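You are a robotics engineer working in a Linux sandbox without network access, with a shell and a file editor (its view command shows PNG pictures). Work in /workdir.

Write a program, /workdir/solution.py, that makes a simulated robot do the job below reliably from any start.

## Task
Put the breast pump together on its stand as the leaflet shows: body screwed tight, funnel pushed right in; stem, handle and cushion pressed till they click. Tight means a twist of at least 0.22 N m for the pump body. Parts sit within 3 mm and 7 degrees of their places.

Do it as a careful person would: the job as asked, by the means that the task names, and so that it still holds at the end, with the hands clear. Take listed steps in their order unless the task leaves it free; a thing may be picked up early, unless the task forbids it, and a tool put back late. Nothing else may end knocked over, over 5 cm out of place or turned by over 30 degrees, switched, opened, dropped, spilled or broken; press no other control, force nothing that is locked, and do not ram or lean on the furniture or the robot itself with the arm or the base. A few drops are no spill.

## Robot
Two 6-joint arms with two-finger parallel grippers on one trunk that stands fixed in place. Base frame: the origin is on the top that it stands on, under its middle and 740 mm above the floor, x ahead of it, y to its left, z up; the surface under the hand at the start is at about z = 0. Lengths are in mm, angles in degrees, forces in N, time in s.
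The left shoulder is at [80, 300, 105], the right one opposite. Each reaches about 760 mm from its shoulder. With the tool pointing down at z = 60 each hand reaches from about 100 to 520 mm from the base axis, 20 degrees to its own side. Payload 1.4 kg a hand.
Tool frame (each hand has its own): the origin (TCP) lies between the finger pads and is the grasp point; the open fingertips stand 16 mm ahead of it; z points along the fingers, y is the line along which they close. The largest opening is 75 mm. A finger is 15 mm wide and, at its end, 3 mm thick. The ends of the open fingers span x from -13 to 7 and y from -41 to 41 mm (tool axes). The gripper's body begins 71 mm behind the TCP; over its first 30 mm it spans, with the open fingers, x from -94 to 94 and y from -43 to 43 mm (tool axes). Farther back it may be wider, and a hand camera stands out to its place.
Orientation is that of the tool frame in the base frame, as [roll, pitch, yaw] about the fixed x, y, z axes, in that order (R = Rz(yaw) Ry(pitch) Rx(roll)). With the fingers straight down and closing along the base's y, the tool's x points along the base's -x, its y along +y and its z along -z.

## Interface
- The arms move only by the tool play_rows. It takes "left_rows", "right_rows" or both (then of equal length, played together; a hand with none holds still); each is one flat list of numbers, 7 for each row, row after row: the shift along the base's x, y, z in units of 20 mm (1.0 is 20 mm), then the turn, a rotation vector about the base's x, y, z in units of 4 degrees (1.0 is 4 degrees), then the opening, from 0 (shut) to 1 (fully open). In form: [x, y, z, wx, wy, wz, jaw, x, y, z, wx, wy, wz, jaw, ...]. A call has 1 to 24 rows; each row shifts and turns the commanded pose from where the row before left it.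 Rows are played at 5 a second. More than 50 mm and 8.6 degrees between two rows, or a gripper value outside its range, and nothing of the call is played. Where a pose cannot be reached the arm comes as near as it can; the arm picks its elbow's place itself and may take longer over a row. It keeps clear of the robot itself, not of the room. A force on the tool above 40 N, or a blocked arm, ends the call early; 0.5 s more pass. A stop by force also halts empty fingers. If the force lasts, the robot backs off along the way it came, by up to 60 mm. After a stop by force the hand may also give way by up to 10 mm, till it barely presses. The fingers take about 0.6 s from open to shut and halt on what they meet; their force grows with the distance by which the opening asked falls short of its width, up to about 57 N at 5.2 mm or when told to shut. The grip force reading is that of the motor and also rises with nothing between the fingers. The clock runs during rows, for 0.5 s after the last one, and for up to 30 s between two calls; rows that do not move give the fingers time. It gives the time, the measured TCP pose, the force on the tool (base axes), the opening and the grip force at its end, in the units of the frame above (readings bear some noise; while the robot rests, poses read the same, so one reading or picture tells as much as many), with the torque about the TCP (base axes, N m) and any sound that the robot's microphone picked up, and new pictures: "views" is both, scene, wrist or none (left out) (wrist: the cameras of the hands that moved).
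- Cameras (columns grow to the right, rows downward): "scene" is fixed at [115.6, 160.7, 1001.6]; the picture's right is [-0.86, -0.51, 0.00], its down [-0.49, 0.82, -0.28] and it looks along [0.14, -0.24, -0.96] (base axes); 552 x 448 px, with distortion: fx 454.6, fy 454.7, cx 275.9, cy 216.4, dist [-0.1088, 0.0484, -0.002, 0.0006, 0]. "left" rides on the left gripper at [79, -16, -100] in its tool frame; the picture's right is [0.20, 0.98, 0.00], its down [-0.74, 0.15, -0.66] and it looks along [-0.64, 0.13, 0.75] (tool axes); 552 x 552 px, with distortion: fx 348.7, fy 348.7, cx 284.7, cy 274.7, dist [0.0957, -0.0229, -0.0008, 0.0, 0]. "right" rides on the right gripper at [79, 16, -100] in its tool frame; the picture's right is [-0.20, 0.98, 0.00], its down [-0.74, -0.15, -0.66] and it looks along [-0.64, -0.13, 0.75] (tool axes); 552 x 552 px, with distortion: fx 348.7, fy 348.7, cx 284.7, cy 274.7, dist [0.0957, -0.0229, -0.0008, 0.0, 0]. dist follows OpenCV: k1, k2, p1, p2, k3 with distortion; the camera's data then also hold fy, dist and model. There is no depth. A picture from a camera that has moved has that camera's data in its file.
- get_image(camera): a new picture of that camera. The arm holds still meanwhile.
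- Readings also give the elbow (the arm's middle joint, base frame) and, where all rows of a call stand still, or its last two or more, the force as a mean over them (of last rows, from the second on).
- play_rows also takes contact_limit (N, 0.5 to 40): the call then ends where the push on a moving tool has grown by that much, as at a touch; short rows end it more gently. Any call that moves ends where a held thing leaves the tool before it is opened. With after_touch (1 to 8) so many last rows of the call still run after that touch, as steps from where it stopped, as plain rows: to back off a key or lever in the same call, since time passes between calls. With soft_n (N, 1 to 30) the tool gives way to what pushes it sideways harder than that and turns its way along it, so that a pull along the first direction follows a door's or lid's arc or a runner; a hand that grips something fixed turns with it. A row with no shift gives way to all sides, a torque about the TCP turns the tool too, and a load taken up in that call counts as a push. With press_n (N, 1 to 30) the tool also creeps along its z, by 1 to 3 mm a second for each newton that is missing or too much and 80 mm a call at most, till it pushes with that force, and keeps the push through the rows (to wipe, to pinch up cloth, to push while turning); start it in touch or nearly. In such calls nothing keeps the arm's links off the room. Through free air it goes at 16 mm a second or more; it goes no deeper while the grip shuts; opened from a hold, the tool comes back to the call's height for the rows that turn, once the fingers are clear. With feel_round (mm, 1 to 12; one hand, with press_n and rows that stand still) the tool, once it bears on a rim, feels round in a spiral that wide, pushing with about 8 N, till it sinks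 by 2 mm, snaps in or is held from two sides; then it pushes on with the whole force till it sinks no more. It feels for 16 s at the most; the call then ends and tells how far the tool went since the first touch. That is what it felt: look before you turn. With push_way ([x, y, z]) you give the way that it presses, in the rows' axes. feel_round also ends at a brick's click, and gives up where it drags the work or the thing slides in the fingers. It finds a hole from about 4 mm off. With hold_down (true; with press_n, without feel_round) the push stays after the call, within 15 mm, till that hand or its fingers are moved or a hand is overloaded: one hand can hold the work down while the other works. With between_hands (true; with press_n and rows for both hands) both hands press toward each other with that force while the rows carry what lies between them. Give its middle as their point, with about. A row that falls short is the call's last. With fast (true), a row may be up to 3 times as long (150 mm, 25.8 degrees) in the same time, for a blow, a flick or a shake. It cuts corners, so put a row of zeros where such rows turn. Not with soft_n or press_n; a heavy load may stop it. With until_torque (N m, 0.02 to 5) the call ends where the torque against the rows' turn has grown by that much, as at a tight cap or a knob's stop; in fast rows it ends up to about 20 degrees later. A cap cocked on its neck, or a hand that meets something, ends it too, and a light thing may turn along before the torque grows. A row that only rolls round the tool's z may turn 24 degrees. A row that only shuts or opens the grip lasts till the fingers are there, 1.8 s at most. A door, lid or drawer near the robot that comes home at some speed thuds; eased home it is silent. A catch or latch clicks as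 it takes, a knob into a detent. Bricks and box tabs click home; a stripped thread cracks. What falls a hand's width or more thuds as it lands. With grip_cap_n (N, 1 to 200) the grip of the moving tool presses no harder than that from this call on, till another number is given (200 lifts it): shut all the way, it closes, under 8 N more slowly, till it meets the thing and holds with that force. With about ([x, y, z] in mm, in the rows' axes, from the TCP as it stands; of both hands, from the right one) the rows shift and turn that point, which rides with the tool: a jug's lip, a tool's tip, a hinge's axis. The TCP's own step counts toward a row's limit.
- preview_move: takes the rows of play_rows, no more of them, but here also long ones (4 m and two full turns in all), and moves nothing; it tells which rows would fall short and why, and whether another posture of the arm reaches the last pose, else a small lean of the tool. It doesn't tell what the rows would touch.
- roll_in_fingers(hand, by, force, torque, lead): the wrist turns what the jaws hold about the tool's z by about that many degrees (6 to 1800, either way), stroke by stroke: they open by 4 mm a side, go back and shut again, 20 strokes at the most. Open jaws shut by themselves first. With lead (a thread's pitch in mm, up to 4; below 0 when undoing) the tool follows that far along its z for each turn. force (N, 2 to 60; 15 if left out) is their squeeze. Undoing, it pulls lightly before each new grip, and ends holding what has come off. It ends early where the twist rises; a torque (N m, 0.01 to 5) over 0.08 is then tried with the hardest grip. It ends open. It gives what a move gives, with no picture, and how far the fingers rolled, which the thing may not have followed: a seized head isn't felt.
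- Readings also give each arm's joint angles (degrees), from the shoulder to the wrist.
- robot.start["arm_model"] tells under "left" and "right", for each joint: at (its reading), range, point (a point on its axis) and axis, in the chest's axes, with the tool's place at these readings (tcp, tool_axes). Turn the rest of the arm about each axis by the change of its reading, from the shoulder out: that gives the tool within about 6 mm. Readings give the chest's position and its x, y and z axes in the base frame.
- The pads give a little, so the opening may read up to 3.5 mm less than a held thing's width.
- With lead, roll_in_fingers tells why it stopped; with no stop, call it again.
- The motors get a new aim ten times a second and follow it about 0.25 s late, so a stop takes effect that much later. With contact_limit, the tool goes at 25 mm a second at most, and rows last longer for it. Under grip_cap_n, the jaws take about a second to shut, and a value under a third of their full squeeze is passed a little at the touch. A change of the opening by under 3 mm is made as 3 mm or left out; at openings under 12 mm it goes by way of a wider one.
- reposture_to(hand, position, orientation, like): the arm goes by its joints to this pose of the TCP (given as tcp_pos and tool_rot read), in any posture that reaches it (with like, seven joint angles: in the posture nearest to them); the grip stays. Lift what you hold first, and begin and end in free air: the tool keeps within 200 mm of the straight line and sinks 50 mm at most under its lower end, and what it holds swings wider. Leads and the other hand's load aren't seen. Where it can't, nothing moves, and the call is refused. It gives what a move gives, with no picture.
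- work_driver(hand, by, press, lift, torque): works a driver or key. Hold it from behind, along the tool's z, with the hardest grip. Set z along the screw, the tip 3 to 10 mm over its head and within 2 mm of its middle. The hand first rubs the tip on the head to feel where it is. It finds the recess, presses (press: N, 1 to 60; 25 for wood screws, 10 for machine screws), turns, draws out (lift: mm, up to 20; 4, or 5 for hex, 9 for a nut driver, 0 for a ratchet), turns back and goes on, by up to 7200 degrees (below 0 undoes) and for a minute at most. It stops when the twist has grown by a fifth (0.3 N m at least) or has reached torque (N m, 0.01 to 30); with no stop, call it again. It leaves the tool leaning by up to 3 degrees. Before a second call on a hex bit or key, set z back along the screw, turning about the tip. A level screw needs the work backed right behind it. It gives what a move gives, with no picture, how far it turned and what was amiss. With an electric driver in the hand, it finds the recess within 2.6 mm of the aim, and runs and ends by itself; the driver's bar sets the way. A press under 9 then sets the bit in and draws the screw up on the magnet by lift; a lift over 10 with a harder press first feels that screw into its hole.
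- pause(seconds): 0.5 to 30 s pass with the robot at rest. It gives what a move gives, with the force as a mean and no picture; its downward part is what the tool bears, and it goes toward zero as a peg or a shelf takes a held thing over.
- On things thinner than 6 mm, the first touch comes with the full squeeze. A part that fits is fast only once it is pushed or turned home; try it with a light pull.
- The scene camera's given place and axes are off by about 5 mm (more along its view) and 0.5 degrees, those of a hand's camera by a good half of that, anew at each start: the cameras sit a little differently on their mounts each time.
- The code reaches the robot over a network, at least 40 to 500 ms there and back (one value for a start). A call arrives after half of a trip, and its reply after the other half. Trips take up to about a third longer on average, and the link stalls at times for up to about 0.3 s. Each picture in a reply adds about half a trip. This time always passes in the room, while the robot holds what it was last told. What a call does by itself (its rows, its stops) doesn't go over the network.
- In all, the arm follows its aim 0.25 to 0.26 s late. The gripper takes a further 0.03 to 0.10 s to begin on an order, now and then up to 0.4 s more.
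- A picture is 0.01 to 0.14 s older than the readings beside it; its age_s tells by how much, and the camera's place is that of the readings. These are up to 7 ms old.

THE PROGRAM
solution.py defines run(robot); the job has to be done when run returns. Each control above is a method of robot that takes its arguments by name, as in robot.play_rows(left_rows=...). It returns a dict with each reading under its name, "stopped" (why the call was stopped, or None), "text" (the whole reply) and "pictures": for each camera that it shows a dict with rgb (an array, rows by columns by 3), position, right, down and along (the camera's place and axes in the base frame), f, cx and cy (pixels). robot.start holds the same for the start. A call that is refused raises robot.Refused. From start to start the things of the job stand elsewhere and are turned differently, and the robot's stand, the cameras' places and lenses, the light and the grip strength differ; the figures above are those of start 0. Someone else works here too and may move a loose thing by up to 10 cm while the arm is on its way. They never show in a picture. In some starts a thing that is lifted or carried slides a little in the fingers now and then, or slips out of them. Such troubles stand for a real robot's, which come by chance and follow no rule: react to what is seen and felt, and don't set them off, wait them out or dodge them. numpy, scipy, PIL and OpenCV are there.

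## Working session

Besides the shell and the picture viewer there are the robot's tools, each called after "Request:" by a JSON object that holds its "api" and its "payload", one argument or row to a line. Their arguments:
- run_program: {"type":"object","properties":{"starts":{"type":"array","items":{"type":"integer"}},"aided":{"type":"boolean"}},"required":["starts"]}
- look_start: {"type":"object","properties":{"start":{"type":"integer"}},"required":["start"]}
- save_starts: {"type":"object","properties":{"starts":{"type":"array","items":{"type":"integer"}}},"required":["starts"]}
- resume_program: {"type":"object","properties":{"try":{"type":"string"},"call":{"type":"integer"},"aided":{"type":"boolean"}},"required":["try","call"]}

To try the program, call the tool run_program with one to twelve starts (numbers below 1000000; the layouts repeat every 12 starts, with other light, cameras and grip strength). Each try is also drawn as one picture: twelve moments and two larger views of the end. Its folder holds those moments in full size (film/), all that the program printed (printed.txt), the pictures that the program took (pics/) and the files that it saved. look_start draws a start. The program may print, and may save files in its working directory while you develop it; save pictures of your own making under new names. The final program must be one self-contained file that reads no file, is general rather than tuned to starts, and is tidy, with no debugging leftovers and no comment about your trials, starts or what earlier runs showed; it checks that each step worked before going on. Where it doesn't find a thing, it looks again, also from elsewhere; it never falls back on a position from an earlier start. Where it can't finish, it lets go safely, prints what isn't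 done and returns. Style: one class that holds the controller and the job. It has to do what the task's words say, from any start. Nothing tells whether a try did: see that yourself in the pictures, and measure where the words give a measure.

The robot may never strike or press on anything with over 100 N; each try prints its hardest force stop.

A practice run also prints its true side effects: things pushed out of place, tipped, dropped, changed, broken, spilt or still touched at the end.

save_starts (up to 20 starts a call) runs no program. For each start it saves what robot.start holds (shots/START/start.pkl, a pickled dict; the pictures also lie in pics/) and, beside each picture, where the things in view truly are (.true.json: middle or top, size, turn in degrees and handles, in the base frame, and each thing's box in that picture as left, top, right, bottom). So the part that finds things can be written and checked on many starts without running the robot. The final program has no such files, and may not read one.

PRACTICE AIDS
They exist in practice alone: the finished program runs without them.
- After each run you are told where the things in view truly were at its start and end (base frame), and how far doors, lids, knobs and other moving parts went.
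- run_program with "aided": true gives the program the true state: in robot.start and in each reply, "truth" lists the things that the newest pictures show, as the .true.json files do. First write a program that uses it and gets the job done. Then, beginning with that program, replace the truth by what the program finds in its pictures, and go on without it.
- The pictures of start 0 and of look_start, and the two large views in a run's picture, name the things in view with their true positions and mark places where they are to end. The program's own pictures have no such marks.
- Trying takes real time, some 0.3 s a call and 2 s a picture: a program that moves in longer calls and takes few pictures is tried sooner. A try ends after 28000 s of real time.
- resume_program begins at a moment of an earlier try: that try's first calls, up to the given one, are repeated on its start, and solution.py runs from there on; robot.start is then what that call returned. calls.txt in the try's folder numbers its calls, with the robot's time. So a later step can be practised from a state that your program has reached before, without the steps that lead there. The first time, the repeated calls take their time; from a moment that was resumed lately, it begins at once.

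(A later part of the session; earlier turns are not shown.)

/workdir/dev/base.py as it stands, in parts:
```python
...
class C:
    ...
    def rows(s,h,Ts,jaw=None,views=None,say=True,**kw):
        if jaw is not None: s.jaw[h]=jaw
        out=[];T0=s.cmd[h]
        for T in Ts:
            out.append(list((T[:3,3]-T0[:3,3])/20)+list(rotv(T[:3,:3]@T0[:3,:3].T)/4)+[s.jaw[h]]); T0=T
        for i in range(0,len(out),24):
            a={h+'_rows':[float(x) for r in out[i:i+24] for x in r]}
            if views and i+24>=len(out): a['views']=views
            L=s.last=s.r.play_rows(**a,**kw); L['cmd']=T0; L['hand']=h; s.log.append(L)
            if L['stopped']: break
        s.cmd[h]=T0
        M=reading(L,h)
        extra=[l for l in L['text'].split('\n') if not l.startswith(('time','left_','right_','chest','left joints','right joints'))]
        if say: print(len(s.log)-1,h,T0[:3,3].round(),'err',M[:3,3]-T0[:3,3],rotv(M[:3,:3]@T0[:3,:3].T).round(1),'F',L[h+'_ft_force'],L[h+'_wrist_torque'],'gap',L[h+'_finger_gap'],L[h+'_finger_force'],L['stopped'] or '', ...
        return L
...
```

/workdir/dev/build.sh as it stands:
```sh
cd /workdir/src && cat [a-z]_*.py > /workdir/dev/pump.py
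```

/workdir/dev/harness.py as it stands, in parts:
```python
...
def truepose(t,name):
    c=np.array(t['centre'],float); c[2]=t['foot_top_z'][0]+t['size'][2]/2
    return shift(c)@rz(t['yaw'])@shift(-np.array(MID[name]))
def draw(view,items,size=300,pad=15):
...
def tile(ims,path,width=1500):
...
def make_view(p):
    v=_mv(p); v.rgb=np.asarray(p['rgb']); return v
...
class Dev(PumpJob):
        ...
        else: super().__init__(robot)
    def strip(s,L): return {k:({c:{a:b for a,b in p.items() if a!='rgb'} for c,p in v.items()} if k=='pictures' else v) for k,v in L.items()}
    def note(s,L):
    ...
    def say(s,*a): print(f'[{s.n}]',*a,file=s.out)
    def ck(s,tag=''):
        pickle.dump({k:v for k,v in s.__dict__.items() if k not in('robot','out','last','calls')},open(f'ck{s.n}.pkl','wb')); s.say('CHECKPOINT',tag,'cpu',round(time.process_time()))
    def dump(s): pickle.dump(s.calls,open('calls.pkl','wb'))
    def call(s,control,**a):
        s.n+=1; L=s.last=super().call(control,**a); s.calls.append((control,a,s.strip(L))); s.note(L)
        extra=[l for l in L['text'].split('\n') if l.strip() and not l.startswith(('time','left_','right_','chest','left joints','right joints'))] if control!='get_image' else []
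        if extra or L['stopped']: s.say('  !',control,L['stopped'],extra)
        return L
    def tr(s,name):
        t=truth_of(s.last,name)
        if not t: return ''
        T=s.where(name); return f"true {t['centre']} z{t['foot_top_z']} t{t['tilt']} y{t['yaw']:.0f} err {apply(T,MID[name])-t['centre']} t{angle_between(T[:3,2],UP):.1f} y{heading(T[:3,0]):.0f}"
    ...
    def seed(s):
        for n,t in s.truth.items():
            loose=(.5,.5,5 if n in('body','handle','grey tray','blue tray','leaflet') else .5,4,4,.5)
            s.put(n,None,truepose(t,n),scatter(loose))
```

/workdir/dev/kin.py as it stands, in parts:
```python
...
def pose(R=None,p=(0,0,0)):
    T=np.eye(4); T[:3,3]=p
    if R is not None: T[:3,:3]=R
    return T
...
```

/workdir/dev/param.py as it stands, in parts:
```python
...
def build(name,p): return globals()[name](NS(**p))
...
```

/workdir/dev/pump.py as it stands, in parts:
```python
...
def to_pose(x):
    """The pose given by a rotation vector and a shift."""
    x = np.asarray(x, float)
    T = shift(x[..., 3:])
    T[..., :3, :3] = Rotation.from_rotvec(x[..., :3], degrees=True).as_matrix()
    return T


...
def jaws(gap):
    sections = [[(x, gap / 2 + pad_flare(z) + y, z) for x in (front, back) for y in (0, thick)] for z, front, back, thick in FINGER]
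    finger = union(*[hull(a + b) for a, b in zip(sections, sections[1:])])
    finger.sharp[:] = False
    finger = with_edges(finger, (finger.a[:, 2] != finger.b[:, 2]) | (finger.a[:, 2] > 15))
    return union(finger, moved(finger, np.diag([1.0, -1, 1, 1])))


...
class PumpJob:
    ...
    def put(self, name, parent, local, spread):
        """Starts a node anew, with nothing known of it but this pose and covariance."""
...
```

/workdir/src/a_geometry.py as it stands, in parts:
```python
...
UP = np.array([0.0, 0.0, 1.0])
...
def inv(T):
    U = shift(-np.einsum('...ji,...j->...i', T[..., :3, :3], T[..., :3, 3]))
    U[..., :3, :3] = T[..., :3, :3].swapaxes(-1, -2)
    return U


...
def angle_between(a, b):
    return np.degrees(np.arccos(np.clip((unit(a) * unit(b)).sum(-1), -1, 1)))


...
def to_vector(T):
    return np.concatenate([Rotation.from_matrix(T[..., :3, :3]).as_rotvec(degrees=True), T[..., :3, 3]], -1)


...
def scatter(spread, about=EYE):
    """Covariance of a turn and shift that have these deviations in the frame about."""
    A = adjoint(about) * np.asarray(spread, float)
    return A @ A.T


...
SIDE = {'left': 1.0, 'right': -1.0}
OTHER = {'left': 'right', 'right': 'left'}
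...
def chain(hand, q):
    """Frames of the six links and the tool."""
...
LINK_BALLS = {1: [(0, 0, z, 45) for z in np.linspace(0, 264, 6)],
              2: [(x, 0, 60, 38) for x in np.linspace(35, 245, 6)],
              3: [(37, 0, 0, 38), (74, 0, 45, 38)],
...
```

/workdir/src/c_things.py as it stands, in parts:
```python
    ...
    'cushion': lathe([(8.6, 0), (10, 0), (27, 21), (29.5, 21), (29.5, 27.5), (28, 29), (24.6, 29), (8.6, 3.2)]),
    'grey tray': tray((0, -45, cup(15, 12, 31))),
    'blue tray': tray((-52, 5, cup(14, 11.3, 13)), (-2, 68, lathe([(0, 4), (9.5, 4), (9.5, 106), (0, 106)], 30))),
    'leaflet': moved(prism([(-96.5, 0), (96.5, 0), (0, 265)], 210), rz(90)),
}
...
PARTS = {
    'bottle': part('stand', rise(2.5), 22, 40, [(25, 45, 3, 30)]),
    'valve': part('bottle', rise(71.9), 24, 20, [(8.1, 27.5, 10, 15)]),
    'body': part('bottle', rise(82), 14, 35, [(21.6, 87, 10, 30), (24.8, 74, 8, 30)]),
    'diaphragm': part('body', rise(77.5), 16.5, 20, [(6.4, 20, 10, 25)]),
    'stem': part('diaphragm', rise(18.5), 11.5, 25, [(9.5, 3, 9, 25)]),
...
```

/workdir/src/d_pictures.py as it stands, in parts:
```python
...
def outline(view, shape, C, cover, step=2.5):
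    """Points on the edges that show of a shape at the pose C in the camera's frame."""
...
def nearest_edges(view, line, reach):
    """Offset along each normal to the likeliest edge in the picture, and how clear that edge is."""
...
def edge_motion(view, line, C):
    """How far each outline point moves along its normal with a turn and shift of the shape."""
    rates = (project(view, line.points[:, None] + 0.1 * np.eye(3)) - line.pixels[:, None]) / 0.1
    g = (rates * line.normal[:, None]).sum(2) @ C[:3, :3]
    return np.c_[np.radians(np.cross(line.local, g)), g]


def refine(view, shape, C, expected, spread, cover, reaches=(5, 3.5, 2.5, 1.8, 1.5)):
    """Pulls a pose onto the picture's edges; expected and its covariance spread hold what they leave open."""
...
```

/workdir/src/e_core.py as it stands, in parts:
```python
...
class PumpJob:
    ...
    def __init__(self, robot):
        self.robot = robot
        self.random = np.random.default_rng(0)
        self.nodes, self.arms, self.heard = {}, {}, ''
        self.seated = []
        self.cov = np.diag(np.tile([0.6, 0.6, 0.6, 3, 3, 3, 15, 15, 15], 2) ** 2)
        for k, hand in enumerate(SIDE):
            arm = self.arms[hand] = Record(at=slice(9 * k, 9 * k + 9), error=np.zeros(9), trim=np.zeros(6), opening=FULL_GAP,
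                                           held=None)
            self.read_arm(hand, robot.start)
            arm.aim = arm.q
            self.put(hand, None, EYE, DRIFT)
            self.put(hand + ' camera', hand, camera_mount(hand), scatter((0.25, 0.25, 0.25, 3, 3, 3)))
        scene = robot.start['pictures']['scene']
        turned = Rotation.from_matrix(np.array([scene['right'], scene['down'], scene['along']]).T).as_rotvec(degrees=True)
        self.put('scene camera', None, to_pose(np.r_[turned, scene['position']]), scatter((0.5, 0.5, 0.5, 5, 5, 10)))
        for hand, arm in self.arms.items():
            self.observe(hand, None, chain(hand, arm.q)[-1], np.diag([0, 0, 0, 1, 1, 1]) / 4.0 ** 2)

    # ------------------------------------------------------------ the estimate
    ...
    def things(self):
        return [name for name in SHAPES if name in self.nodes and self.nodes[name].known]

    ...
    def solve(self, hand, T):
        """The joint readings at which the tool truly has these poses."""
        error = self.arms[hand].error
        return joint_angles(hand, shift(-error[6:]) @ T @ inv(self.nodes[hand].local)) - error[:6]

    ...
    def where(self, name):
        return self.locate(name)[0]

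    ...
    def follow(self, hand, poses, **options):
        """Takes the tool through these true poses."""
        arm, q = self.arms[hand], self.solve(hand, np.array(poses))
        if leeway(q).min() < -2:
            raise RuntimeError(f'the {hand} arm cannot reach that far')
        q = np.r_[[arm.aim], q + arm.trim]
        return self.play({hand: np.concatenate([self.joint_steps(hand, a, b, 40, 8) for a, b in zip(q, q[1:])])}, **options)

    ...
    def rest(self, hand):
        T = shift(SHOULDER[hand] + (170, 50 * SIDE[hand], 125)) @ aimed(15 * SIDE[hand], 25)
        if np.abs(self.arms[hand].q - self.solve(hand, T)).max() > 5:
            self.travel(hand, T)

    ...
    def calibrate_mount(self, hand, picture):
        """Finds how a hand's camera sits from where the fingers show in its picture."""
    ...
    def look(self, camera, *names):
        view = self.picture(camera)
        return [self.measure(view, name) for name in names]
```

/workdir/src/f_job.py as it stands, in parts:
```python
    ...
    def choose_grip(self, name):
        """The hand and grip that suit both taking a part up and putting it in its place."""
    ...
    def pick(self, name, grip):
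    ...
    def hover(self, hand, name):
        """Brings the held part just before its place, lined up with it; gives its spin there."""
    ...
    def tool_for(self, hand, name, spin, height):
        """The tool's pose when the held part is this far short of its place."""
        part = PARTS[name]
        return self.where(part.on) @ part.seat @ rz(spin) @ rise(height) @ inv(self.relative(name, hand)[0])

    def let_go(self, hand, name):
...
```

View /workdir/pics/m.png

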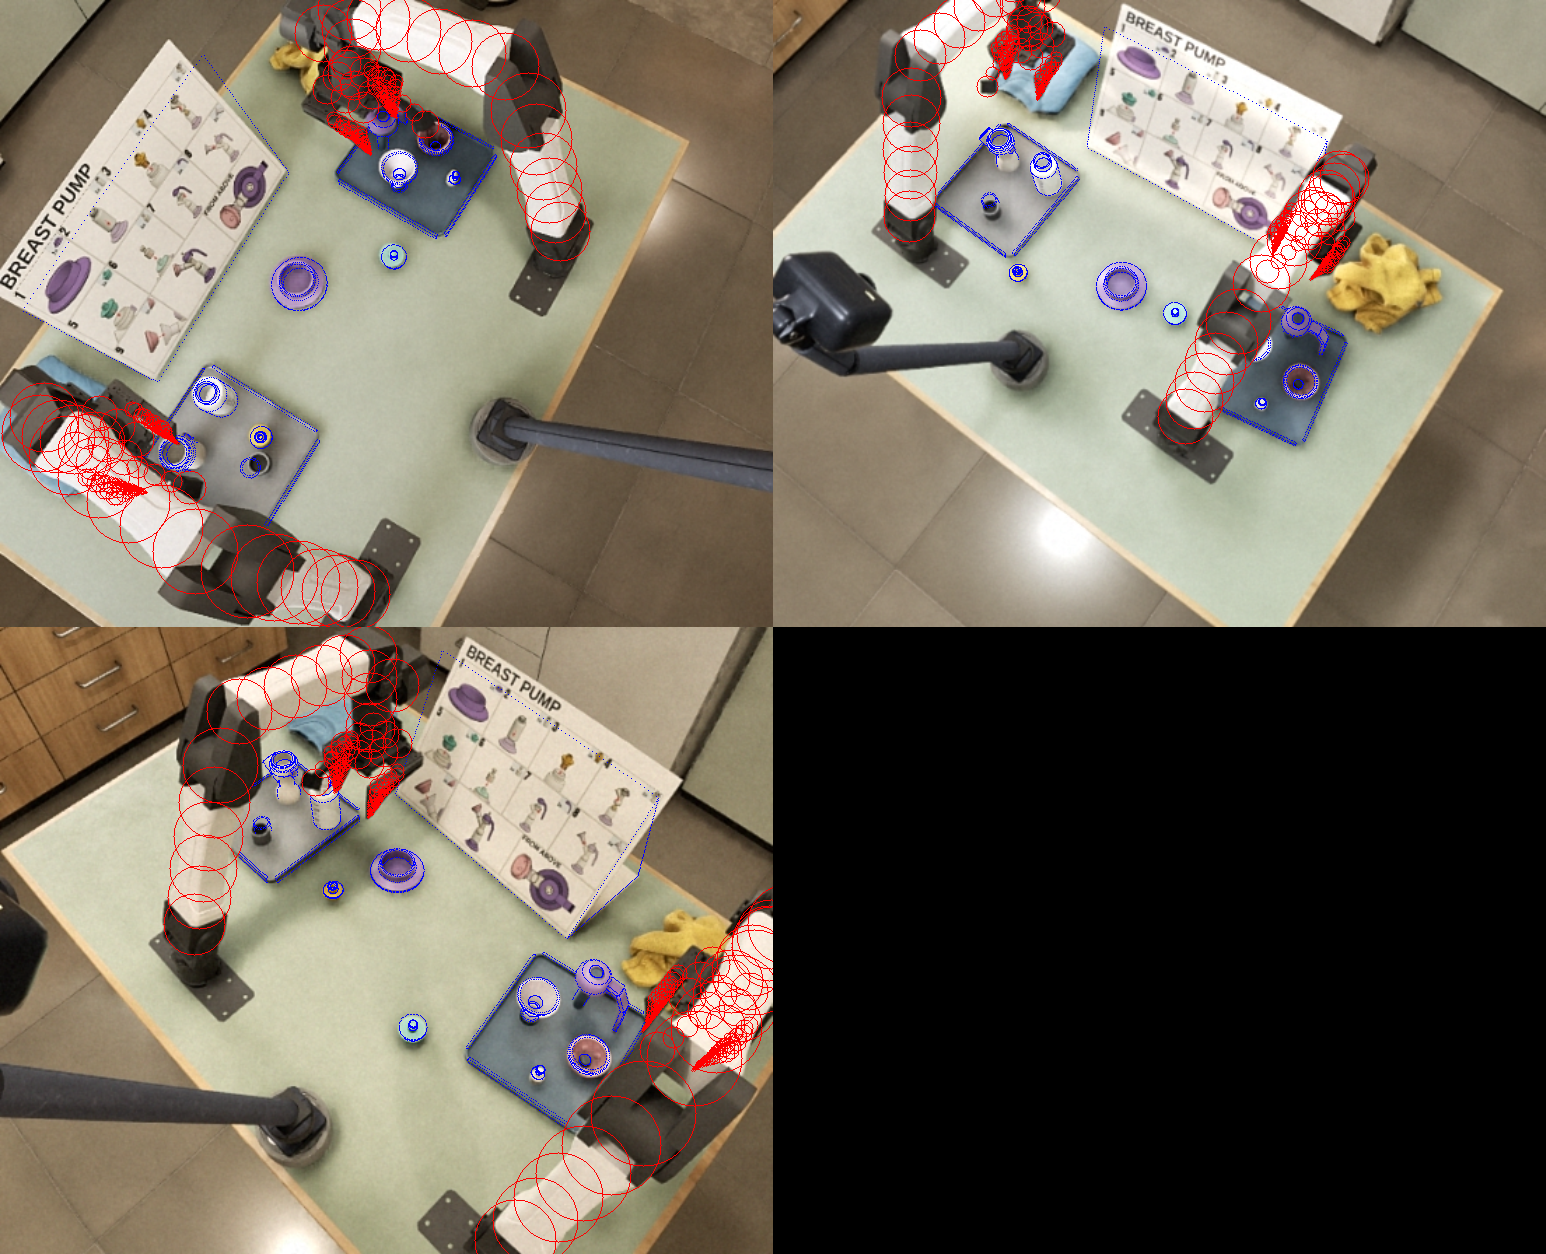

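```bash
cd /workdir/src && sed -i "s/(96.5, 0), (0, 265)\]/(96.5, 0), (38.5, 265)]/; s/tray((0, -45, cup/tray((0, -55, cup/" c_things.py && sed -i "s/2: \[(x, 0, 60, 38) for x in np.linspace(35, 245, 6)\]/2: [(10, 0, 35, 48)] + [(x, 0, 60, 38) for x in np.linspace(50, 245, 6)]/" a_geometry.py && sh ../dev/build.sh
cat > /workdir/dev/exp.py <<'E'
from harness import *
class Exp(Dev):
    def begin(s):
        s.seed()
        for h in SIDE: s.calibrate_mount(h,s.robot.start['pictures'][h])
        s.look('scene',*s.things())
        for h in SIDE: s.look(h,*[n for n in s.things() if n in PARTS or n=='stand'])
        for h in SIDE: s.rest(h)
        s.get(); s.seed_missing()
    def get(s): s.call('get_image',camera='scene')
    def seed_missing(s):
        for n,t in s.truth.items():
            if n not in s.nodes: s.put(n,None,truepose(t,n),scatter((.5,.5,5 if n in('body','handle') else .5,4,4,.5)))
    def state(s,h,name,tag=''):
        a=s.arms[h]; p=PARTS[name]; R=inv(s.where(p.on)@p.seat)@s.where(name)
        s.say(tag,'rel',R[:3,3],'tilt',round(angle_between(R[:3,2],UP),1),'lag',to_vector(chain(h,a.q)[-1]@inv(chain(h,a.aim)[-1]))[:3],chain(h,a.q)[-1,:3,3]-chain(h,a.aim)[-1,:3,3],'F',a.force,'T',[float(x) for x in a.torque],'gap',a.gap,s.last[h+'_finger_force'])
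    def push(s,h,name,spin,heights,fmax=15):
        a=s.arms[h]; p=PARTS[name]; axis=(s.where(p.on)@p.seat)[:3,2]; f0=None
        for z in heights:
            s.follow(h,[s.tool_for(h,name,spin,z)]); s.state(h,name,f'z={z}')
            if f0 is None: f0=a.force
            if (a.force-f0)@axis>fmax: break
    def show(s,*names):
        s.get()
        for n in names: s.say(n,s.tr(n))
def go(robot,f,ck=None):
    s=Exp(robot,ck)
    try: f(s)
    except Exception: s.say(traceback.format_exc()); print('EXC')
    s.dump()
E
cat > /workdir/solution.py <<'E'
import sys; sys.path.insert(0,'/workdir/dev')
from exp import *
def f(s):
    s.begin()
    for name in ('bottle','valve'):
        g=s.choose_grip(name); h=g.hand; s.say(name,h,g.cost,angle_between(g.pose[:3,2],-UP)); s.ck(name)
        s.pick(name,g); s.state(h,name,'held'); s.ck()
        spin=s.hover(h,name); s.ck(); d=PARTS[name].depth
        s.push(h,name,spin,np.arange(d+1,-10,-2.),10)
        s.look(h,PARTS[name].on,name); s.look(OTHER[h],PARTS[name].on,name); s.state(h,name,'in')
        s.arms[h].aim=s.arms[h].q if 0 else s.arms[h].aim
        s.follow(h,[s.where(h)]); s.let_go(h,name)
        s.look(h,PARTS[name].on,name); s.look(OTHER[h],PARTS[name].on,name); s.state(h,name,'left')
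    s.ck()
def run(robot): go(robot,f)
E
```

```text
(no output)
```

Request:
{"api": "run_program", "payload": {
  "starts": [0],
  "aided": true
}}

```text
start 0: the program ran to its end; ended at 1 s after 1 calls; force stops 0; side effects: none; picture: runs/007_start0/film.png
truly, at the start (base frame, mm): pump stand middle [407.0, -47.0, 12.0], turned -99.0 degrees; milk collecting bottle middle [405.0, 180.0, 52.0], turned -90.0 degrees; duckbill valve middle [316.0, 194.0, 23.0], turned -164.0 degrees; pump diaphragm middle [294.0, -163.0, 15.0], turned -10.0 degrees; pump funnel middle [354.0, -282.0, 39.0], turned -91.0 degrees; pump body middle [395.0, 285.0, 51.0], turned -90.0 degrees; pull stem middle [276.0, -338.0, 21.0], turned -91.0 degrees; pump handle middle [415.0, -355.0, 56.0], turned -91.0 degrees; funnel cushion middle [339.0, -384.0, 19.0], turned -91.0 degrees; blue drying tray middle [348.0, -334.0, 53.0], turned -91.0 degrees; grey drying tray middle [350.0, 240.0, 16.0], turned -90.0 degrees; folded blue t-shirt middle [594.0, 344.0, 30.0], turned 91.0 degrees; folded grey t-shirt middle [598.0, 351.0, 10.0], turned 89.0 degrees; yellow whale t-shirt middle [604.0, -447.0, 33.0], its own corners (two of the hem, then the upper outer ends) [[692.0, -412.0, 13.0], [610.0, -407.0, 2.0], [527.0, -379.0, 4.0], [639.0, -539.0, 1.0]], the middle of its top edge [523.0, -485.0, 6.0], 21% lying open; breast pump leaflet middle [621.0, 5.0, 133.0], turned -87.0 degrees
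truly, at the end (base frame, mm): pump stand middle [407.0, -47.0, 12.0], turned -99.0 degrees; milk collecting bottle middle [405.0, 180.0, 52.0], turned -90.0 degrees; duckbill valve middle [316.0, 194.0, 23.0], turned -164.0 degrees; pump diaphragm middle [294.0, -163.0, 15.0], turned -10.0 degrees; pump funnel middle [354.0, -282.0, 39.0], turned -91.0 degrees; pump body middle [395.0, 285.0, 51.0], turned -90.0 degrees; pull stem middle [276.0, -338.0, 21.0], turned -91.0 degrees; pump handle middle [415.0, -355.0, 56.0], turned -91.0 degrees; funnel cushion middle [339.0, -384.0, 19.0], turned -91.0 degrees; blue drying tray middle [348.0, -334.0, 53.0], turned -91.0 degrees; grey drying tray middle [350.0, 240.0, 16.0], turned -90.0 degrees; folded blue t-shirt middle [594.0, 344.0, 30.0], turned 91.0 degrees; folded grey t-shirt middle [598.0, 351.0, 10.0], turned 89.0 degrees; yellow whale t-shirt middle [604.0, -447.0, 33.0], its own corners (two of the hem, then the upper outer ends) [[692.0, -412.0, 13.0], [610.0, -407.0, 2.0], [527.0, -379.0, 4.0], [639.0, -539.0, 1.0]], the middle of its top edge [523.0, -485.0, 6.0], 21% lying open; breast pump leaflet middle [621.0, 5.0, 133.0], turned -87.0 degrees
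EXC
```

```bash
cd /workdir/runs/007_start0; cat log.txt; ls
```

```text
[1] Traceback (most recent call last):
  File "/workdir/dev/exp.py", line 28, in go
    try: f(s)
         ~^^^
  File "solution.py", line 4, in f
    s.begin()
    ~~~~~~~^^
  File "/workdir/dev/exp.py", line 6, in begin
    s.look('scene',*s.things())
    ~~~~~~^^^^^^^^^^^^^^^^^^^^^
  File "/workdir/dev/pump.py", line 927, in look
    view = self.picture(camera)
  File "/workdir/dev/pump.py", line 867, in picture
    view = make_view(self.call('get_image', camera=camera)['pictures'][camera])
                     ~~~~~~~~~^^^^^^^^^^^^^^^^^^^^^^^^^^^^
  File "/workdir/dev/harness.py", line 56, in call
    s.n+=1; L=s.last=super().call(control,**a); s.calls.append((control,a,s.strip(L))); s.note(L)
                     ~~~~~~~~~~~~^^^^^^^^^^^^^
  File "/workdir/dev/pump.py", line 715, in call
    self.read_arm(hand, reply)
    ~~~~~~~~~~~~~^^^^^^^^^^^^^
  File "/workdir/dev/pump.py", line 705, in read_arm
    turned = Rotation.from_euler('xyz', reply[hand + '_tool_rot'], degrees=True).as_rotvec(degrees=True)
                                        ~~~~~^^^^^^^^^^^^^^^^^^^^
KeyError: 'left_tool_rot'

calls.pkl
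calls.txt
film
film.png
fits
log.txt
pics
printed.txt
solution.py
```

```bash
cd /workdir/src && python - <<'E'
s=open('e_core.py').read()
s=s.replace("""        for hand, arm in self.arms.items():
            before = arm.q
""","""        for hand, arm in self.arms.items() if control != 'get_image' else ():
            before = arm.q
""")
open('e_core.py','w').write(s)
E
sh ../dev/build.sh
```

```text
(no output)
```

Request:
{"api": "run_program", "payload": {
  "starts": [0],
  "aided": true
}}

```text
start 0: the program ran to its end; ended at 27 s after 21 calls; force stops 0; side effects: pump bottle is still touched; picture: runs/008_start0/film.png
truly, at the start (base frame, mm): pump stand middle [407.0, -47.0, 12.0], turned -99.0 degrees; milk collecting bottle middle [405.0, 180.0, 52.0], turned -90.0 degrees; duckbill valve middle [316.0, 194.0, 23.0], turned -164.0 degrees; pump diaphragm middle [294.0, -163.0, 15.0], turned -10.0 degrees; pump funnel middle [354.0, -282.0, 39.0], turned -91.0 degrees; pump body middle [395.0, 285.0, 51.0], turned -90.0 degrees; pull stem middle [276.0, -338.0, 21.0], turned -91.0 degrees; pump handle middle [415.0, -355.0, 56.0], turned -91.0 degrees; funnel cushion middle [339.0, -384.0, 19.0], turned -91.0 degrees; blue drying tray middle [348.0, -334.0, 53.0], turned -91.0 degrees; grey drying tray middle [350.0, 240.0, 16.0], turned -90.0 degrees; folded blue t-shirt middle [594.0, 344.0, 30.0], turned 91.0 degrees; folded grey t-shirt middle [598.0, 351.0, 10.0], turned 89.0 degrees; yellow whale t-shirt middle [604.0, -447.0, 33.0], its own corners (two of the hem, then the upper outer ends) [[692.0, -412.0, 13.0], [610.0, -407.0, 2.0], [527.0, -379.0, 4.0], [639.0, -539.0, 1.0]], the middle of its top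 edge [523.0, -485.0, 6.0], 21% lying open; breast pump leaflet middle [621.0, 5.0, 133.0], turned -87.0 degrees
truly, at the end (base frame, mm): pump stand middle [407.0, -47.0, 12.0], turned -99.0 degrees; milk collecting bottle middle [404.0, 181.0, 106.0], turned -90.0 degrees; duckbill valve middle [316.0, 194.0, 23.0], turned -164.0 degrees; pump diaphragm middle [294.0, -163.0, 15.0], turned -10.0 degrees; pump funnel middle [354.0, -282.0, 39.0], turned -91.0 degrees; pump body middle [395.0, 285.0, 51.0], turned -90.0 degrees; pull stem middle [276.0, -338.0, 21.0], turned -91.0 degrees; pump handle middle [415.0, -355.0, 56.0], turned -91.0 degrees; funnel cushion middle [339.0, -384.0, 19.0], turned -91.0 degrees; grey drying tray middle [350.0, 240.0, 16.0], turned -90.0 degrees; blue drying tray middle [348.0, -334.0, 53.0], turned -91.0 degrees; folded blue t-shirt middle [594.0, 344.0, 30.0], turned 91.0 degrees; breast pump leaflet middle [621.0, 5.0, 133.0], turned -87.0 degrees; folded grey t-shirt middle [598.0, 351.0, 10.0], turned 89.0 degrees; yellow whale t-shirt middle [604.0, -447.0, 33.0], its own corners (two of the hem, then the upper outer ends) [[692.0, -412.0, 13.0], [610.0, -407.0, 2.0], [527.0, -379.0, 4.0], [639.0, -539.0, 1.0]], the middle of its top edge [523.0, -485.0, 6.0], 21% lying open
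EXC
```

```bash
cd /workdir/runs/008_start0; cat log.txt | cut -c1-220
```

```text
[1]     scene stand q0.71 s1.00 sur1 [ 0.1  0.2  0.   1.2  7.4 -3.2]
[1]          true [407.0, -47.0, 12.0] z[0.0, 24.0] t0 y-99 err [ 0.8 -0.2  0. ] t0.0 y-99
[1]     scene bottle q0.64 s1.00 sur0 [ 0.  -0.1  0.   0.8 -0.3  0.1]
[1]          true [405.0, 180.0, 52.0] z[4.0, 100.0] t0 y-90 err [-0.1 -0.3 -0. ] t0.0 y-90
[1]     scene valve q0.69 s1.00 sur0 [ 0.  -0.  -0.  -0.6  0.1 -1.1]
[1]          true [316.0, 194.0, 23.0] z[4.0, 41.0] t0 y-164 err [ 0.2 -0.  -0.5] t0.0 y-164
[1]     scene body q0.57 s0.73 sur0 [-0.1  0.1  0.6 -1.  -0.2  1.6]
[1]          true [395.0, 285.0, 51.0] z[4.0, 98.0] t0 y-90 err [0.2 0.7 0. ] t0.0 y-90
[1]     scene diaphragm q0.80 s1.00 sur0 [-0.   0.   0.   1.1  0.2 -0.9]
[1]          true [294.0, -163.0, 15.0] z[0.0, 30.0] t0 y-10 err [0.6 0.2 0. ] t0.0 y-10
[1]     scene stem q0.64 s0.81 sur0 [-0.  -0.   0.  -0.6  1.2 -0.8]
[1]          true [276.0, -338.0, 21.0] z[4.0, 37.0] t0 y-91 err [ 0.6  0.5 -0.5] t0.0 y-91
[1]     scene handle q0.75 s0.43 sur0 [-0.   0.1 -0.4  0.6  1.2  0.6]
[1]          true [415.0, -355.0, 56.0] z[4.0, 108.0] t0 y-91 err [ 0.8 -0.5  0. ] t0.0 y-91
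[1]     scene funnel q0.55 s0.92 sur0 [ 0.1  0.1 -0.   1.2 -0.5  0.8]
[1]          true [354.0, -282.0, 39.0] z[4.0, 74.0] t0 y-91 err [-0.3 -1.2  0. ] t0.0 y-91
[1]     scene cushion q0.64 s0.73 sur0 [-0.  -0.   0.  -1.2  0.3 -0.2]
[1]          true [339.0, -384.0, 19.0] z[4.0, 33.0] t0 y-91 err [ 0.2  0.9 -0.5] t0.0 y-91
[1]     scene grey tray q0.58 s0.69 sur0 [-0.2 -0.   0.2 -1.7 -2.3  0.1]
[1]          true [350.0, 240.0, 16.0] z[0.0, 31.0] t0 y-90 err [-1.7  1.4 -0.5] t0.0 y-90
[1]     scene blue tray q0.52 s0.77 sur0 [ 0.1  0.5  0.4  0.7 -0.1 -1.1]
[1]          true [348.0, -334.0, 53.0] z[0.0, 106.0] t0 y-91 err [-0.3 -0.4 -0. ] t0.1 y-91
[1]     scene leaflet q0.97 s0.95 sur30 [-4.   0.2  0.  -0.7 -1.2  3. ]
[1]          true [621.0, 5.0, 133.0] z[0.0, 265.0] t0 y-87 err [ 7.9 -0.4 -0.5] t1.8 y-87
[2]     left  stand hidden
[2]     left  bottle q0.58 s0.39 sur4 [-1.5 -1.1  3.8  2.6  9.1  5.3]
[2]          true [405.0, 180.0, 52.0] z[4.0, 100.0] t0 y-90 err [ 0.2 -1.8  0. ] t0.1 y-90
[2]     left  valve hidden
[2]     left  body q0.70 s0.90 sur3 [ 1.1 -1.2  0.3  1.1 -0.7 -2.2]
[2]          true [395.0, 285.0, 51.0] z[4.0, 98.0] t0 y-90 err [ 0.  -0.6 -0.1] t0.2 y-90
[2]     left  diaphragm hidden
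[2]     left  stem hidden
[2]     left  handle hidden
[2]     left  funnel hidden
[2]     left  cushion hidden
[3]     right stand hidden
[3]     right bottle hidden
[3]     right valve hidden
[3]     right body hidden
[3]     right diaphragm hidden
[3]     right stem hidden
[3]     right handle q0.55 s0.78 sur0 [ 0.9 -0.2  0.4  1.2 -0.1  0.8]
[3]          true [415.0, -355.0, 56.0] z[4.0, 108.0] t0 y-91 err [ 0.6 -0.1  0. ] t0.0 y-90
[3]     right funnel q0.70 s0.81 sur10 [-0.2 -0.1  0.3  0.  -1.1  5. ]
[3]          true [354.0, -282.0, 39.0] z[4.0, 74.0] t0 y-91 err [-0.1 -1.   0.3] t0.2 y-91
[3]     right cushion q0.55 s0.87 sur10 [-0.1 -1.6  0.4  0.1  0.8  3.9]
[3]          true [339.0, -384.0, 19.0] z[4.0, 33.0] t0 y-91 err [ 0.9  1.7 -0.3] t0.3 y-91
[6] bottle left 0.5993566152730317 28.00000000021554
[6] CHECKPOINT bottle cpu 3
[9]     left  bottle q0.66 s1.00 sur4 [ 0.3 -0.7 -0.5  2.9  2.6  0.8]
[9]          true [405.0, 180.0, 52.0] z[4.0, 100.0] t0 y-90 err [ 0.1 -1.8  0. ] t0.3 y-90
[11]     left  bottle q0.66 s0.93 sur3 [-0.2 -0.2  0.6  1.5  0.7 -0.4]
[11]          true [405.0, 180.0, 52.0] z[4.0, 100.0] t0 y-90 err [ 0.  -2.1  0. ] t0.5 y-90
[14]     left  bottle q0.60 s1.00 sur2 [-0.2 -0.2 -0.2 -0.7  0.5 -0.8]
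[14]          true [405.0, 180.0, 52.0] z[4.0, 100.0] t0 y-90 err [ 0.2 -1.9 -0. ] t0.4 y-90
[21]     left  bottle q0.42 s0.90 sur7 [-0.3 -0.3 -0.4  2.3 -0.4  0. ]
[21]          true [404.0, 181.0, 106.0] z[58.0, 154.0] t0 y-90 err [ 0.4 -4.4  0.2] t1.1 y-91
[21] Traceback (most recent call last):
  File "/workdir/dev/exp.py", line 28, in go
    try: f(s)
         ~^^^
  File "solution.py", line 7, in f
    s.pick(name,g); s.state(h,name,'held'); s.ck()
                    ~~~~~~~^^^^^^^^^^^^^^^
  File "/workdir/dev/exp.py", line 16, in state
    s.say(tag,'rel',R[:3,3],'tilt',round(angle_between(R[:3,2],UP),1),'lag',to_vector(chain(h,a.q)[-1]@inv(chain(h,a.aim)[-1]))[:3],chain(h,a.q)[-1,:3,3]-chain(h,a.aim)[-1,:3,3],'F',a.force,'T',[float(x) for x in a.torqu
                                                                                                                                                                                                                            
KeyError: 'left_finger_force'
```

```bash
cd /workdir; sed -i "s/s.last\[h+'_finger_force'\]/[c[2] for c in s.calls if h+'_finger_force' in c[2]][-1][h+'_finger_force']/" dev/exp.py
cat > dev/fits.py <<'E'
import sys,glob,cv2; sys.path.insert(0,'/workdir/dev')
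from harness import tile
run=glob.glob(f'/workdir/runs/{sys.argv[1]}*')[0]; lo,hi=int(sys.argv[2]),int(sys.argv[3]); names=sys.argv[4:]
fs=[f for f in sorted(glob.glob(run+'/fits/*.png')) if lo<=int(f.split('/')[-1].split('_')[0])<=hi and (not names or any(n in f.split('/')[-1] for n in names))]
tile([cv2.imread(f)[...,::-1] for f in fs[:24]],'/workdir/pics/m.png',1500); print(len(fs))
E
python dev/fits.py 008 2 30
```

```text
9
```

View /workdir/pics/m.png

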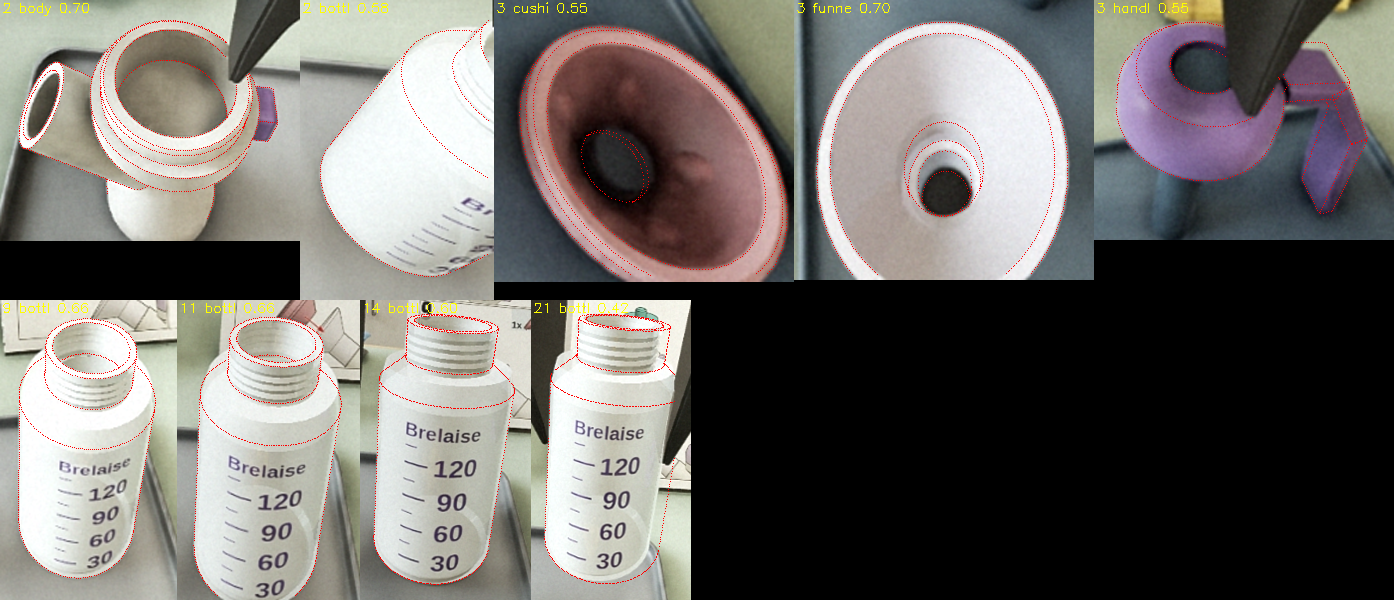

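```bash
cd /workdir; cat > dev/replay.py <<'E'
from harness import *
import glob
def rundir(r): return glob.glob(f'/workdir/runs/{r}*')[0]
def load(r):
    d=rundir(r); calls=pickle.load(open(d+'/calls.pkl','rb'))
    return d,calls
def pic(d,calls,n,cam=None):
    P=calls[n][2]['pictures']; cam=cam or list(P)[0]; p=dict(P[cam])
    p['rgb']=cv2.imread(f'{d}/pics/{n:03d}_{cam}.png')[...,::-1].copy(); return p
def view(d,calls,n,cam=None):
    cam=cam or list(calls[n][2]['pictures'])[0]; v=make_view(pic(d,calls,n,cam)); v.camera=cam+' camera'; return v
class Replay:
    class Refused(Exception): pass
    def __init__(s,r):
        s.d,s.calls=load(r); s.n=0; s.start=s.get(0)
    def get(s,n):
        L=dict(s.calls[n][2]); L['pictures']={c:pic(s.d,s.calls,n,c) for c in L.get('pictures',{})}; return L
    def __getattr__(s,name):
        def f(**a):
            s.n+=1
            if s.n>=len(s.calls) or s.calls[s.n][0]!=name: raise KeyboardInterrupt(f'diverged at {s.n}')
            return s.get(s.n)
        return f
BARE=Record(balls=np.zeros((0,4)),solids=[])
E
cat > /tmp/a.py <<'E'
import sys; sys.path.insert(0,'/workdir/dev')
from replay import *
d,calls=load('008'); ck=pickle.load(open(d+'/ck6.pkl','rb'))
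M=ck['nodes']['left camera'].local; ims=[]
for n,g in ((14,None),(21,None)):
    g=calls[n-1][2]['left_finger_gap']; print(g,calls[n-1][2]['left_finger_force'],calls[n][2]['pictures']['left']['age_s'])
    v=view(d,calls,n); ims.append(draw(v,[(jaws(g),inv(M),BARE)],750,60))
tile(ims,'/workdir/pics/m.png',1600)
for n in range(13,22): 
    L=calls[n][2]
    if 'left_tcp_pos' in L: print(n,L['left_tcp_pos'],L['left_tool_rot'],L['left_ft_force'],L['left_finger_gap'])
print(calls[20][2]['text'])
E
python /tmp/a.py; cat runs/008*/calls.txt | cut -c1-150 | tail -8
```

```text
75.1 0.0 0.054
14 18.4 s get_image
15 19.7 s play_rows
16 20.8 s play_rows
17 22.0 s play_rows
18 23.1 s play_rows
19 24.7 s play_rows
20 26.9 s play_rows
21 27.1 s get_image[ WARN:0@0.743] global loadsave.cpp:275 findDecoder imread_('/workdir/runs/008_start0/pics/014_left.png'): can't open/read file: check file path/integrity
Traceback (most recent call last):
  File "/tmp/a.py", line 7, in <module>
    v=view(d,calls,n); ims.append(draw(v,[(jaws(g),inv(M),BARE)],750,60))
  File "/workdir/dev/replay.py", line 11, in view
    cam=cam or list(calls[n][2]['pictures'])[0]; v=make_view(pic(d,calls,n,cam)); v.camera=cam+' camera'; return v
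                                                             ~~~^^^^^^^^^^^^^^^
  File "/workdir/dev/replay.py", line 9, in pic
    p['rgb']=cv2.imread(f'{d}/pics/{n:03d}_{cam}.png')[...,::-1].copy(); return p
             ~~~~~~~~~~~~~~~~~~~~~~~~~~~~~~~~~~~~~~~~~^^^^^^^^^^
TypeError: 'NoneType' object is not subscriptable
```

View /workdir/pics/m.png

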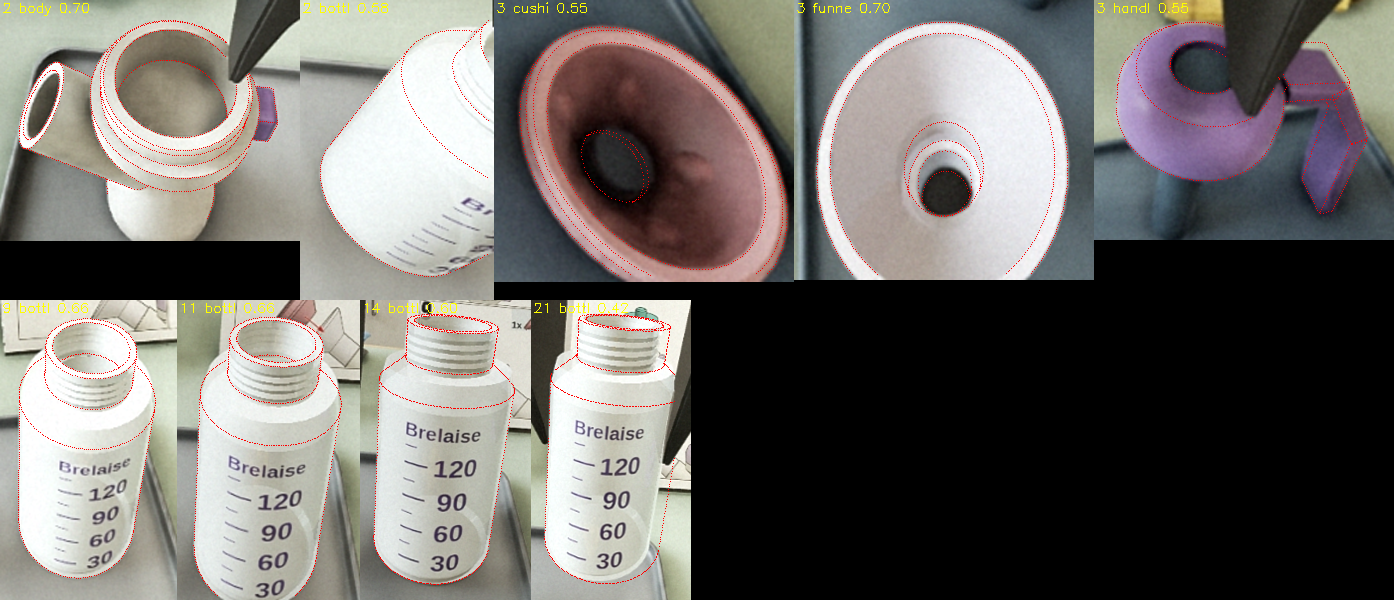

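```bash
cd /workdir; ls runs/008*/pics | grep png | tr '\n' ' '; cat > /tmp/p.py <<'E'
s=open('/workdir/dev/replay.py').read()
s=s.replace("p['rgb']=cv2.imread(f'{d}/pics/{n:03d}_{cam}.png')","k=sum(1 for c in calls[1:n+1] if c[0]!='get_image'); fs=sorted(glob.glob(f'{d}/pics/*_{cam}*.png')); i=sum(1 for c in calls[:n] if cam in c[2].get('pictures',{}))\n    p['rgb']=cv2.imread(fs[i])")
open('/workdir/dev/replay.py','w').write(s)
E
python /tmp/p.py; python /tmp/a.py
```

```text
000_left.png 000_right.png 000_scene.png 001_scene.png 002_left.png 003_right.png 007_scene.png 010_left.png 013_left.png 016_left.png 025_left.png 75.1 0.0 0.054
44.6 54.9 0.031
13 [397.0, 178.5, 72.0] [-175.2, 27.9, 175.6] [0.9, -1.0, 0.9] 75.1
15 [399.1, 178.2, 65.9] [-175.5, 27.5, 175.1] [-3.2, -0.2, -0.7] 75.1
16 [398.8, 178.7, 66.3] [-175.5, 27.4, 175.1] [0.7, -0.7, -0.2] 75.1
17 [398.2, 178.8, 67.8] [-175.1, 27.8, 175.0] [2.7, -0.5, 0.4] 75.1
18 [398.2, 179.3, 67.3] [-175.2, 27.3, 175.0] [-2.4, 0.8, -0.3] 75.1
19 [397.9, 179.4, 67.4] [-175.1, 27.4, 175.0] [0.3, 0.4, 0.7] 44.6
20 [397.2, 179.1, 121.7] [-175.1, 27.2, 174.9] [0.5, 0.2, -3.0] 44.6
time: 26.9
left_tcp_pos: [397.2, 179.1, 121.7]
left_tool_rot: [-175.1, 27.2, 174.9]
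left_ft_force: [0.5, 0.2, -3.0]
left_wrist_torque: [-0.02, -0.08, -0.01]
left_finger_gap: 44.6
left_finger_force: 54.9
left_joint angles: [18.9, 2.8, 0.0, 104.1, 45.5, 91.5, 12.2]
left_elbow: [90.8, 289.1, 368.9]
right_tcp_pos: [228.7, -349.9, 233.0]
right_tool_rot: [-179.1, 25.0, 165.6]
right_ft_force: [-1.0, -0.4, 0.3]
right_wrist_torque: [-0.01, 0.03, 0.0]
right_finger_gap: 75.1
right_finger_force: 0.1
right_joint angles: [-15.8, -27.5, 0.0, 100.2, 82.3, 90.3, -1.3]
right_elbow: [-38.1, -272.0, 338.9]
left joints allow a turn about the tool's z of: [130.0, -110.0]
chest position: [-0.1, 0.0, 105.1]
chest axes: [[1.0, 0.0, 0.0], [0.0, 1.0, 0.0], [0.0, 0.0, 1.0]]
```

View /workdir/pics/m.png

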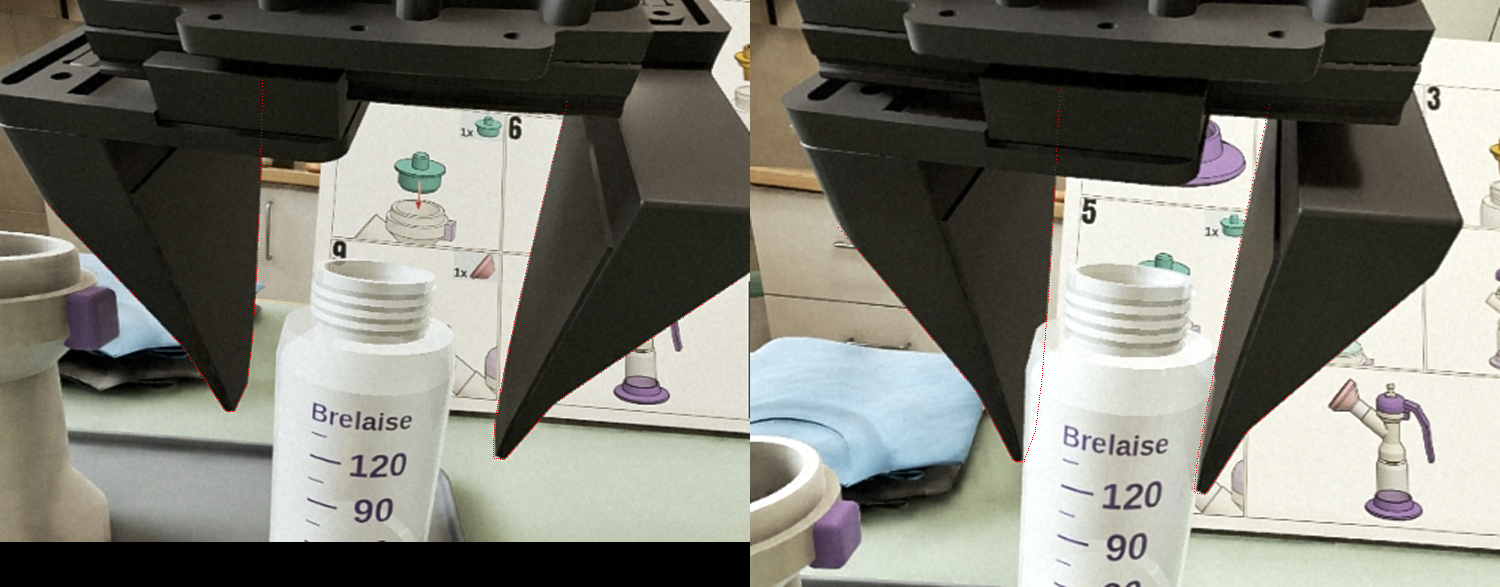

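```bash
cd /workdir; cat > dev/shapefit.py <<'E'
from replay import *
def fitshape(build,p,obs,fix=(),reaches=(4,3,3,2,2,1.5,1.5,1.5),sig=2.):
    keys=[k for k in p if k not in fix]; p=dict(p); p0=dict(p); K=len(keys); n=len(obs)
    for reach in reaches:
        S=build(Record(**p)); Sd=[build(Record(**{**p,k:p[k]+0.02})) for k in keys]; rows=[]
        for i,ob in enumerate(obs):
            o=outline(ob.v,S,ob.C,ob.cover,step=1.5); off,clear=nearest_edges(ob.v,o,reach); J=edge_motion(ob.v,o,ob.C)
            F=np.zeros((len(off),K+6*n)); F[:,K+6*i:K+6*i+6]=J
            d=S.b-S.a; t=np.clip(((o.local[:,None]-S.a)*d).sum(2)/(d*d).sum(1),0,1); e=norm(S.a+t[...,None]*d-o.local[:,None],axis=2).argmin(1); t=t[np.arange(len(e)),e][:,None]
            for k,D in enumerate(Sd):
                if len(D.a)!=len(S.a) or np.abs(D.a-S.a).max()>.5: continue
                F[:,k]=((D.a[e]+(D.b[e]-D.a[e])*t-o.local)*J[:,3:]).sum(1)/0.02
            rows.append((F,off,o.weight*clear))
        F,off,w0=(np.concatenate(a) for a in zip(*rows)); x=np.zeros(K+6*n)
        info=np.r_[[1/sig**2]*K,np.tile([.05,.05,.05,.01,.01,.01],n)]; x0=np.r_[[p0[k]-p[k] for k in keys],np.zeros(6*n)]
        for _ in range(5):
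            w=w0/(1+((off-F@x)/(0.35*reach))**2)**2*0.15
            x=np.linalg.solve(F.T@(F*w[:,None])+np.diag(info),F.T@(w*off)+info*x0)
        for k,d in zip(keys,x): p[k]+=d
        for i,ob in enumerate(obs): ob.C=ob.C@to_pose(x[K+6*i:K+6*i+6])
    S=build(Record(**p))
    print({k:round(float(v),1) for k,v in p.items()},[float(round(refine(ob.v,S,ob.C,ob.C,np.eye(6)*100,ob.cover,(1.5,)).quality,2)) for ob in obs])
    return S
E
python - <<'E'
import sys; sys.path.insert(0,'/workdir/dev')
from harness import *
def crop(f,b,z):
    im=cv2.imread(f)[...,::-1][::-1,::-1]; return cv2.resize(np.ascontiguousarray(im[b[1]:b[3],b[0]:b[2]]),None,fx=z,fy=z,interpolation=cv2.INTER_CUBIC)
tile([crop('/workdir/runs/008_start0/pics/025_left.png',(215,170,365,500),2.4),crop('/workdir/runs/008_start0/pics/013_left.png',(200,260,360,552),2.7),crop('/workdir/runs/006_start2/pics/016_left.png',(295,320,400,490),4.6),crop('/workdir/runs/006_start2/pics/004_left.png',(305,330,430,500),3.6)],'/workdir/pics/m.png',1800)
E
```

```text
(no output)
```

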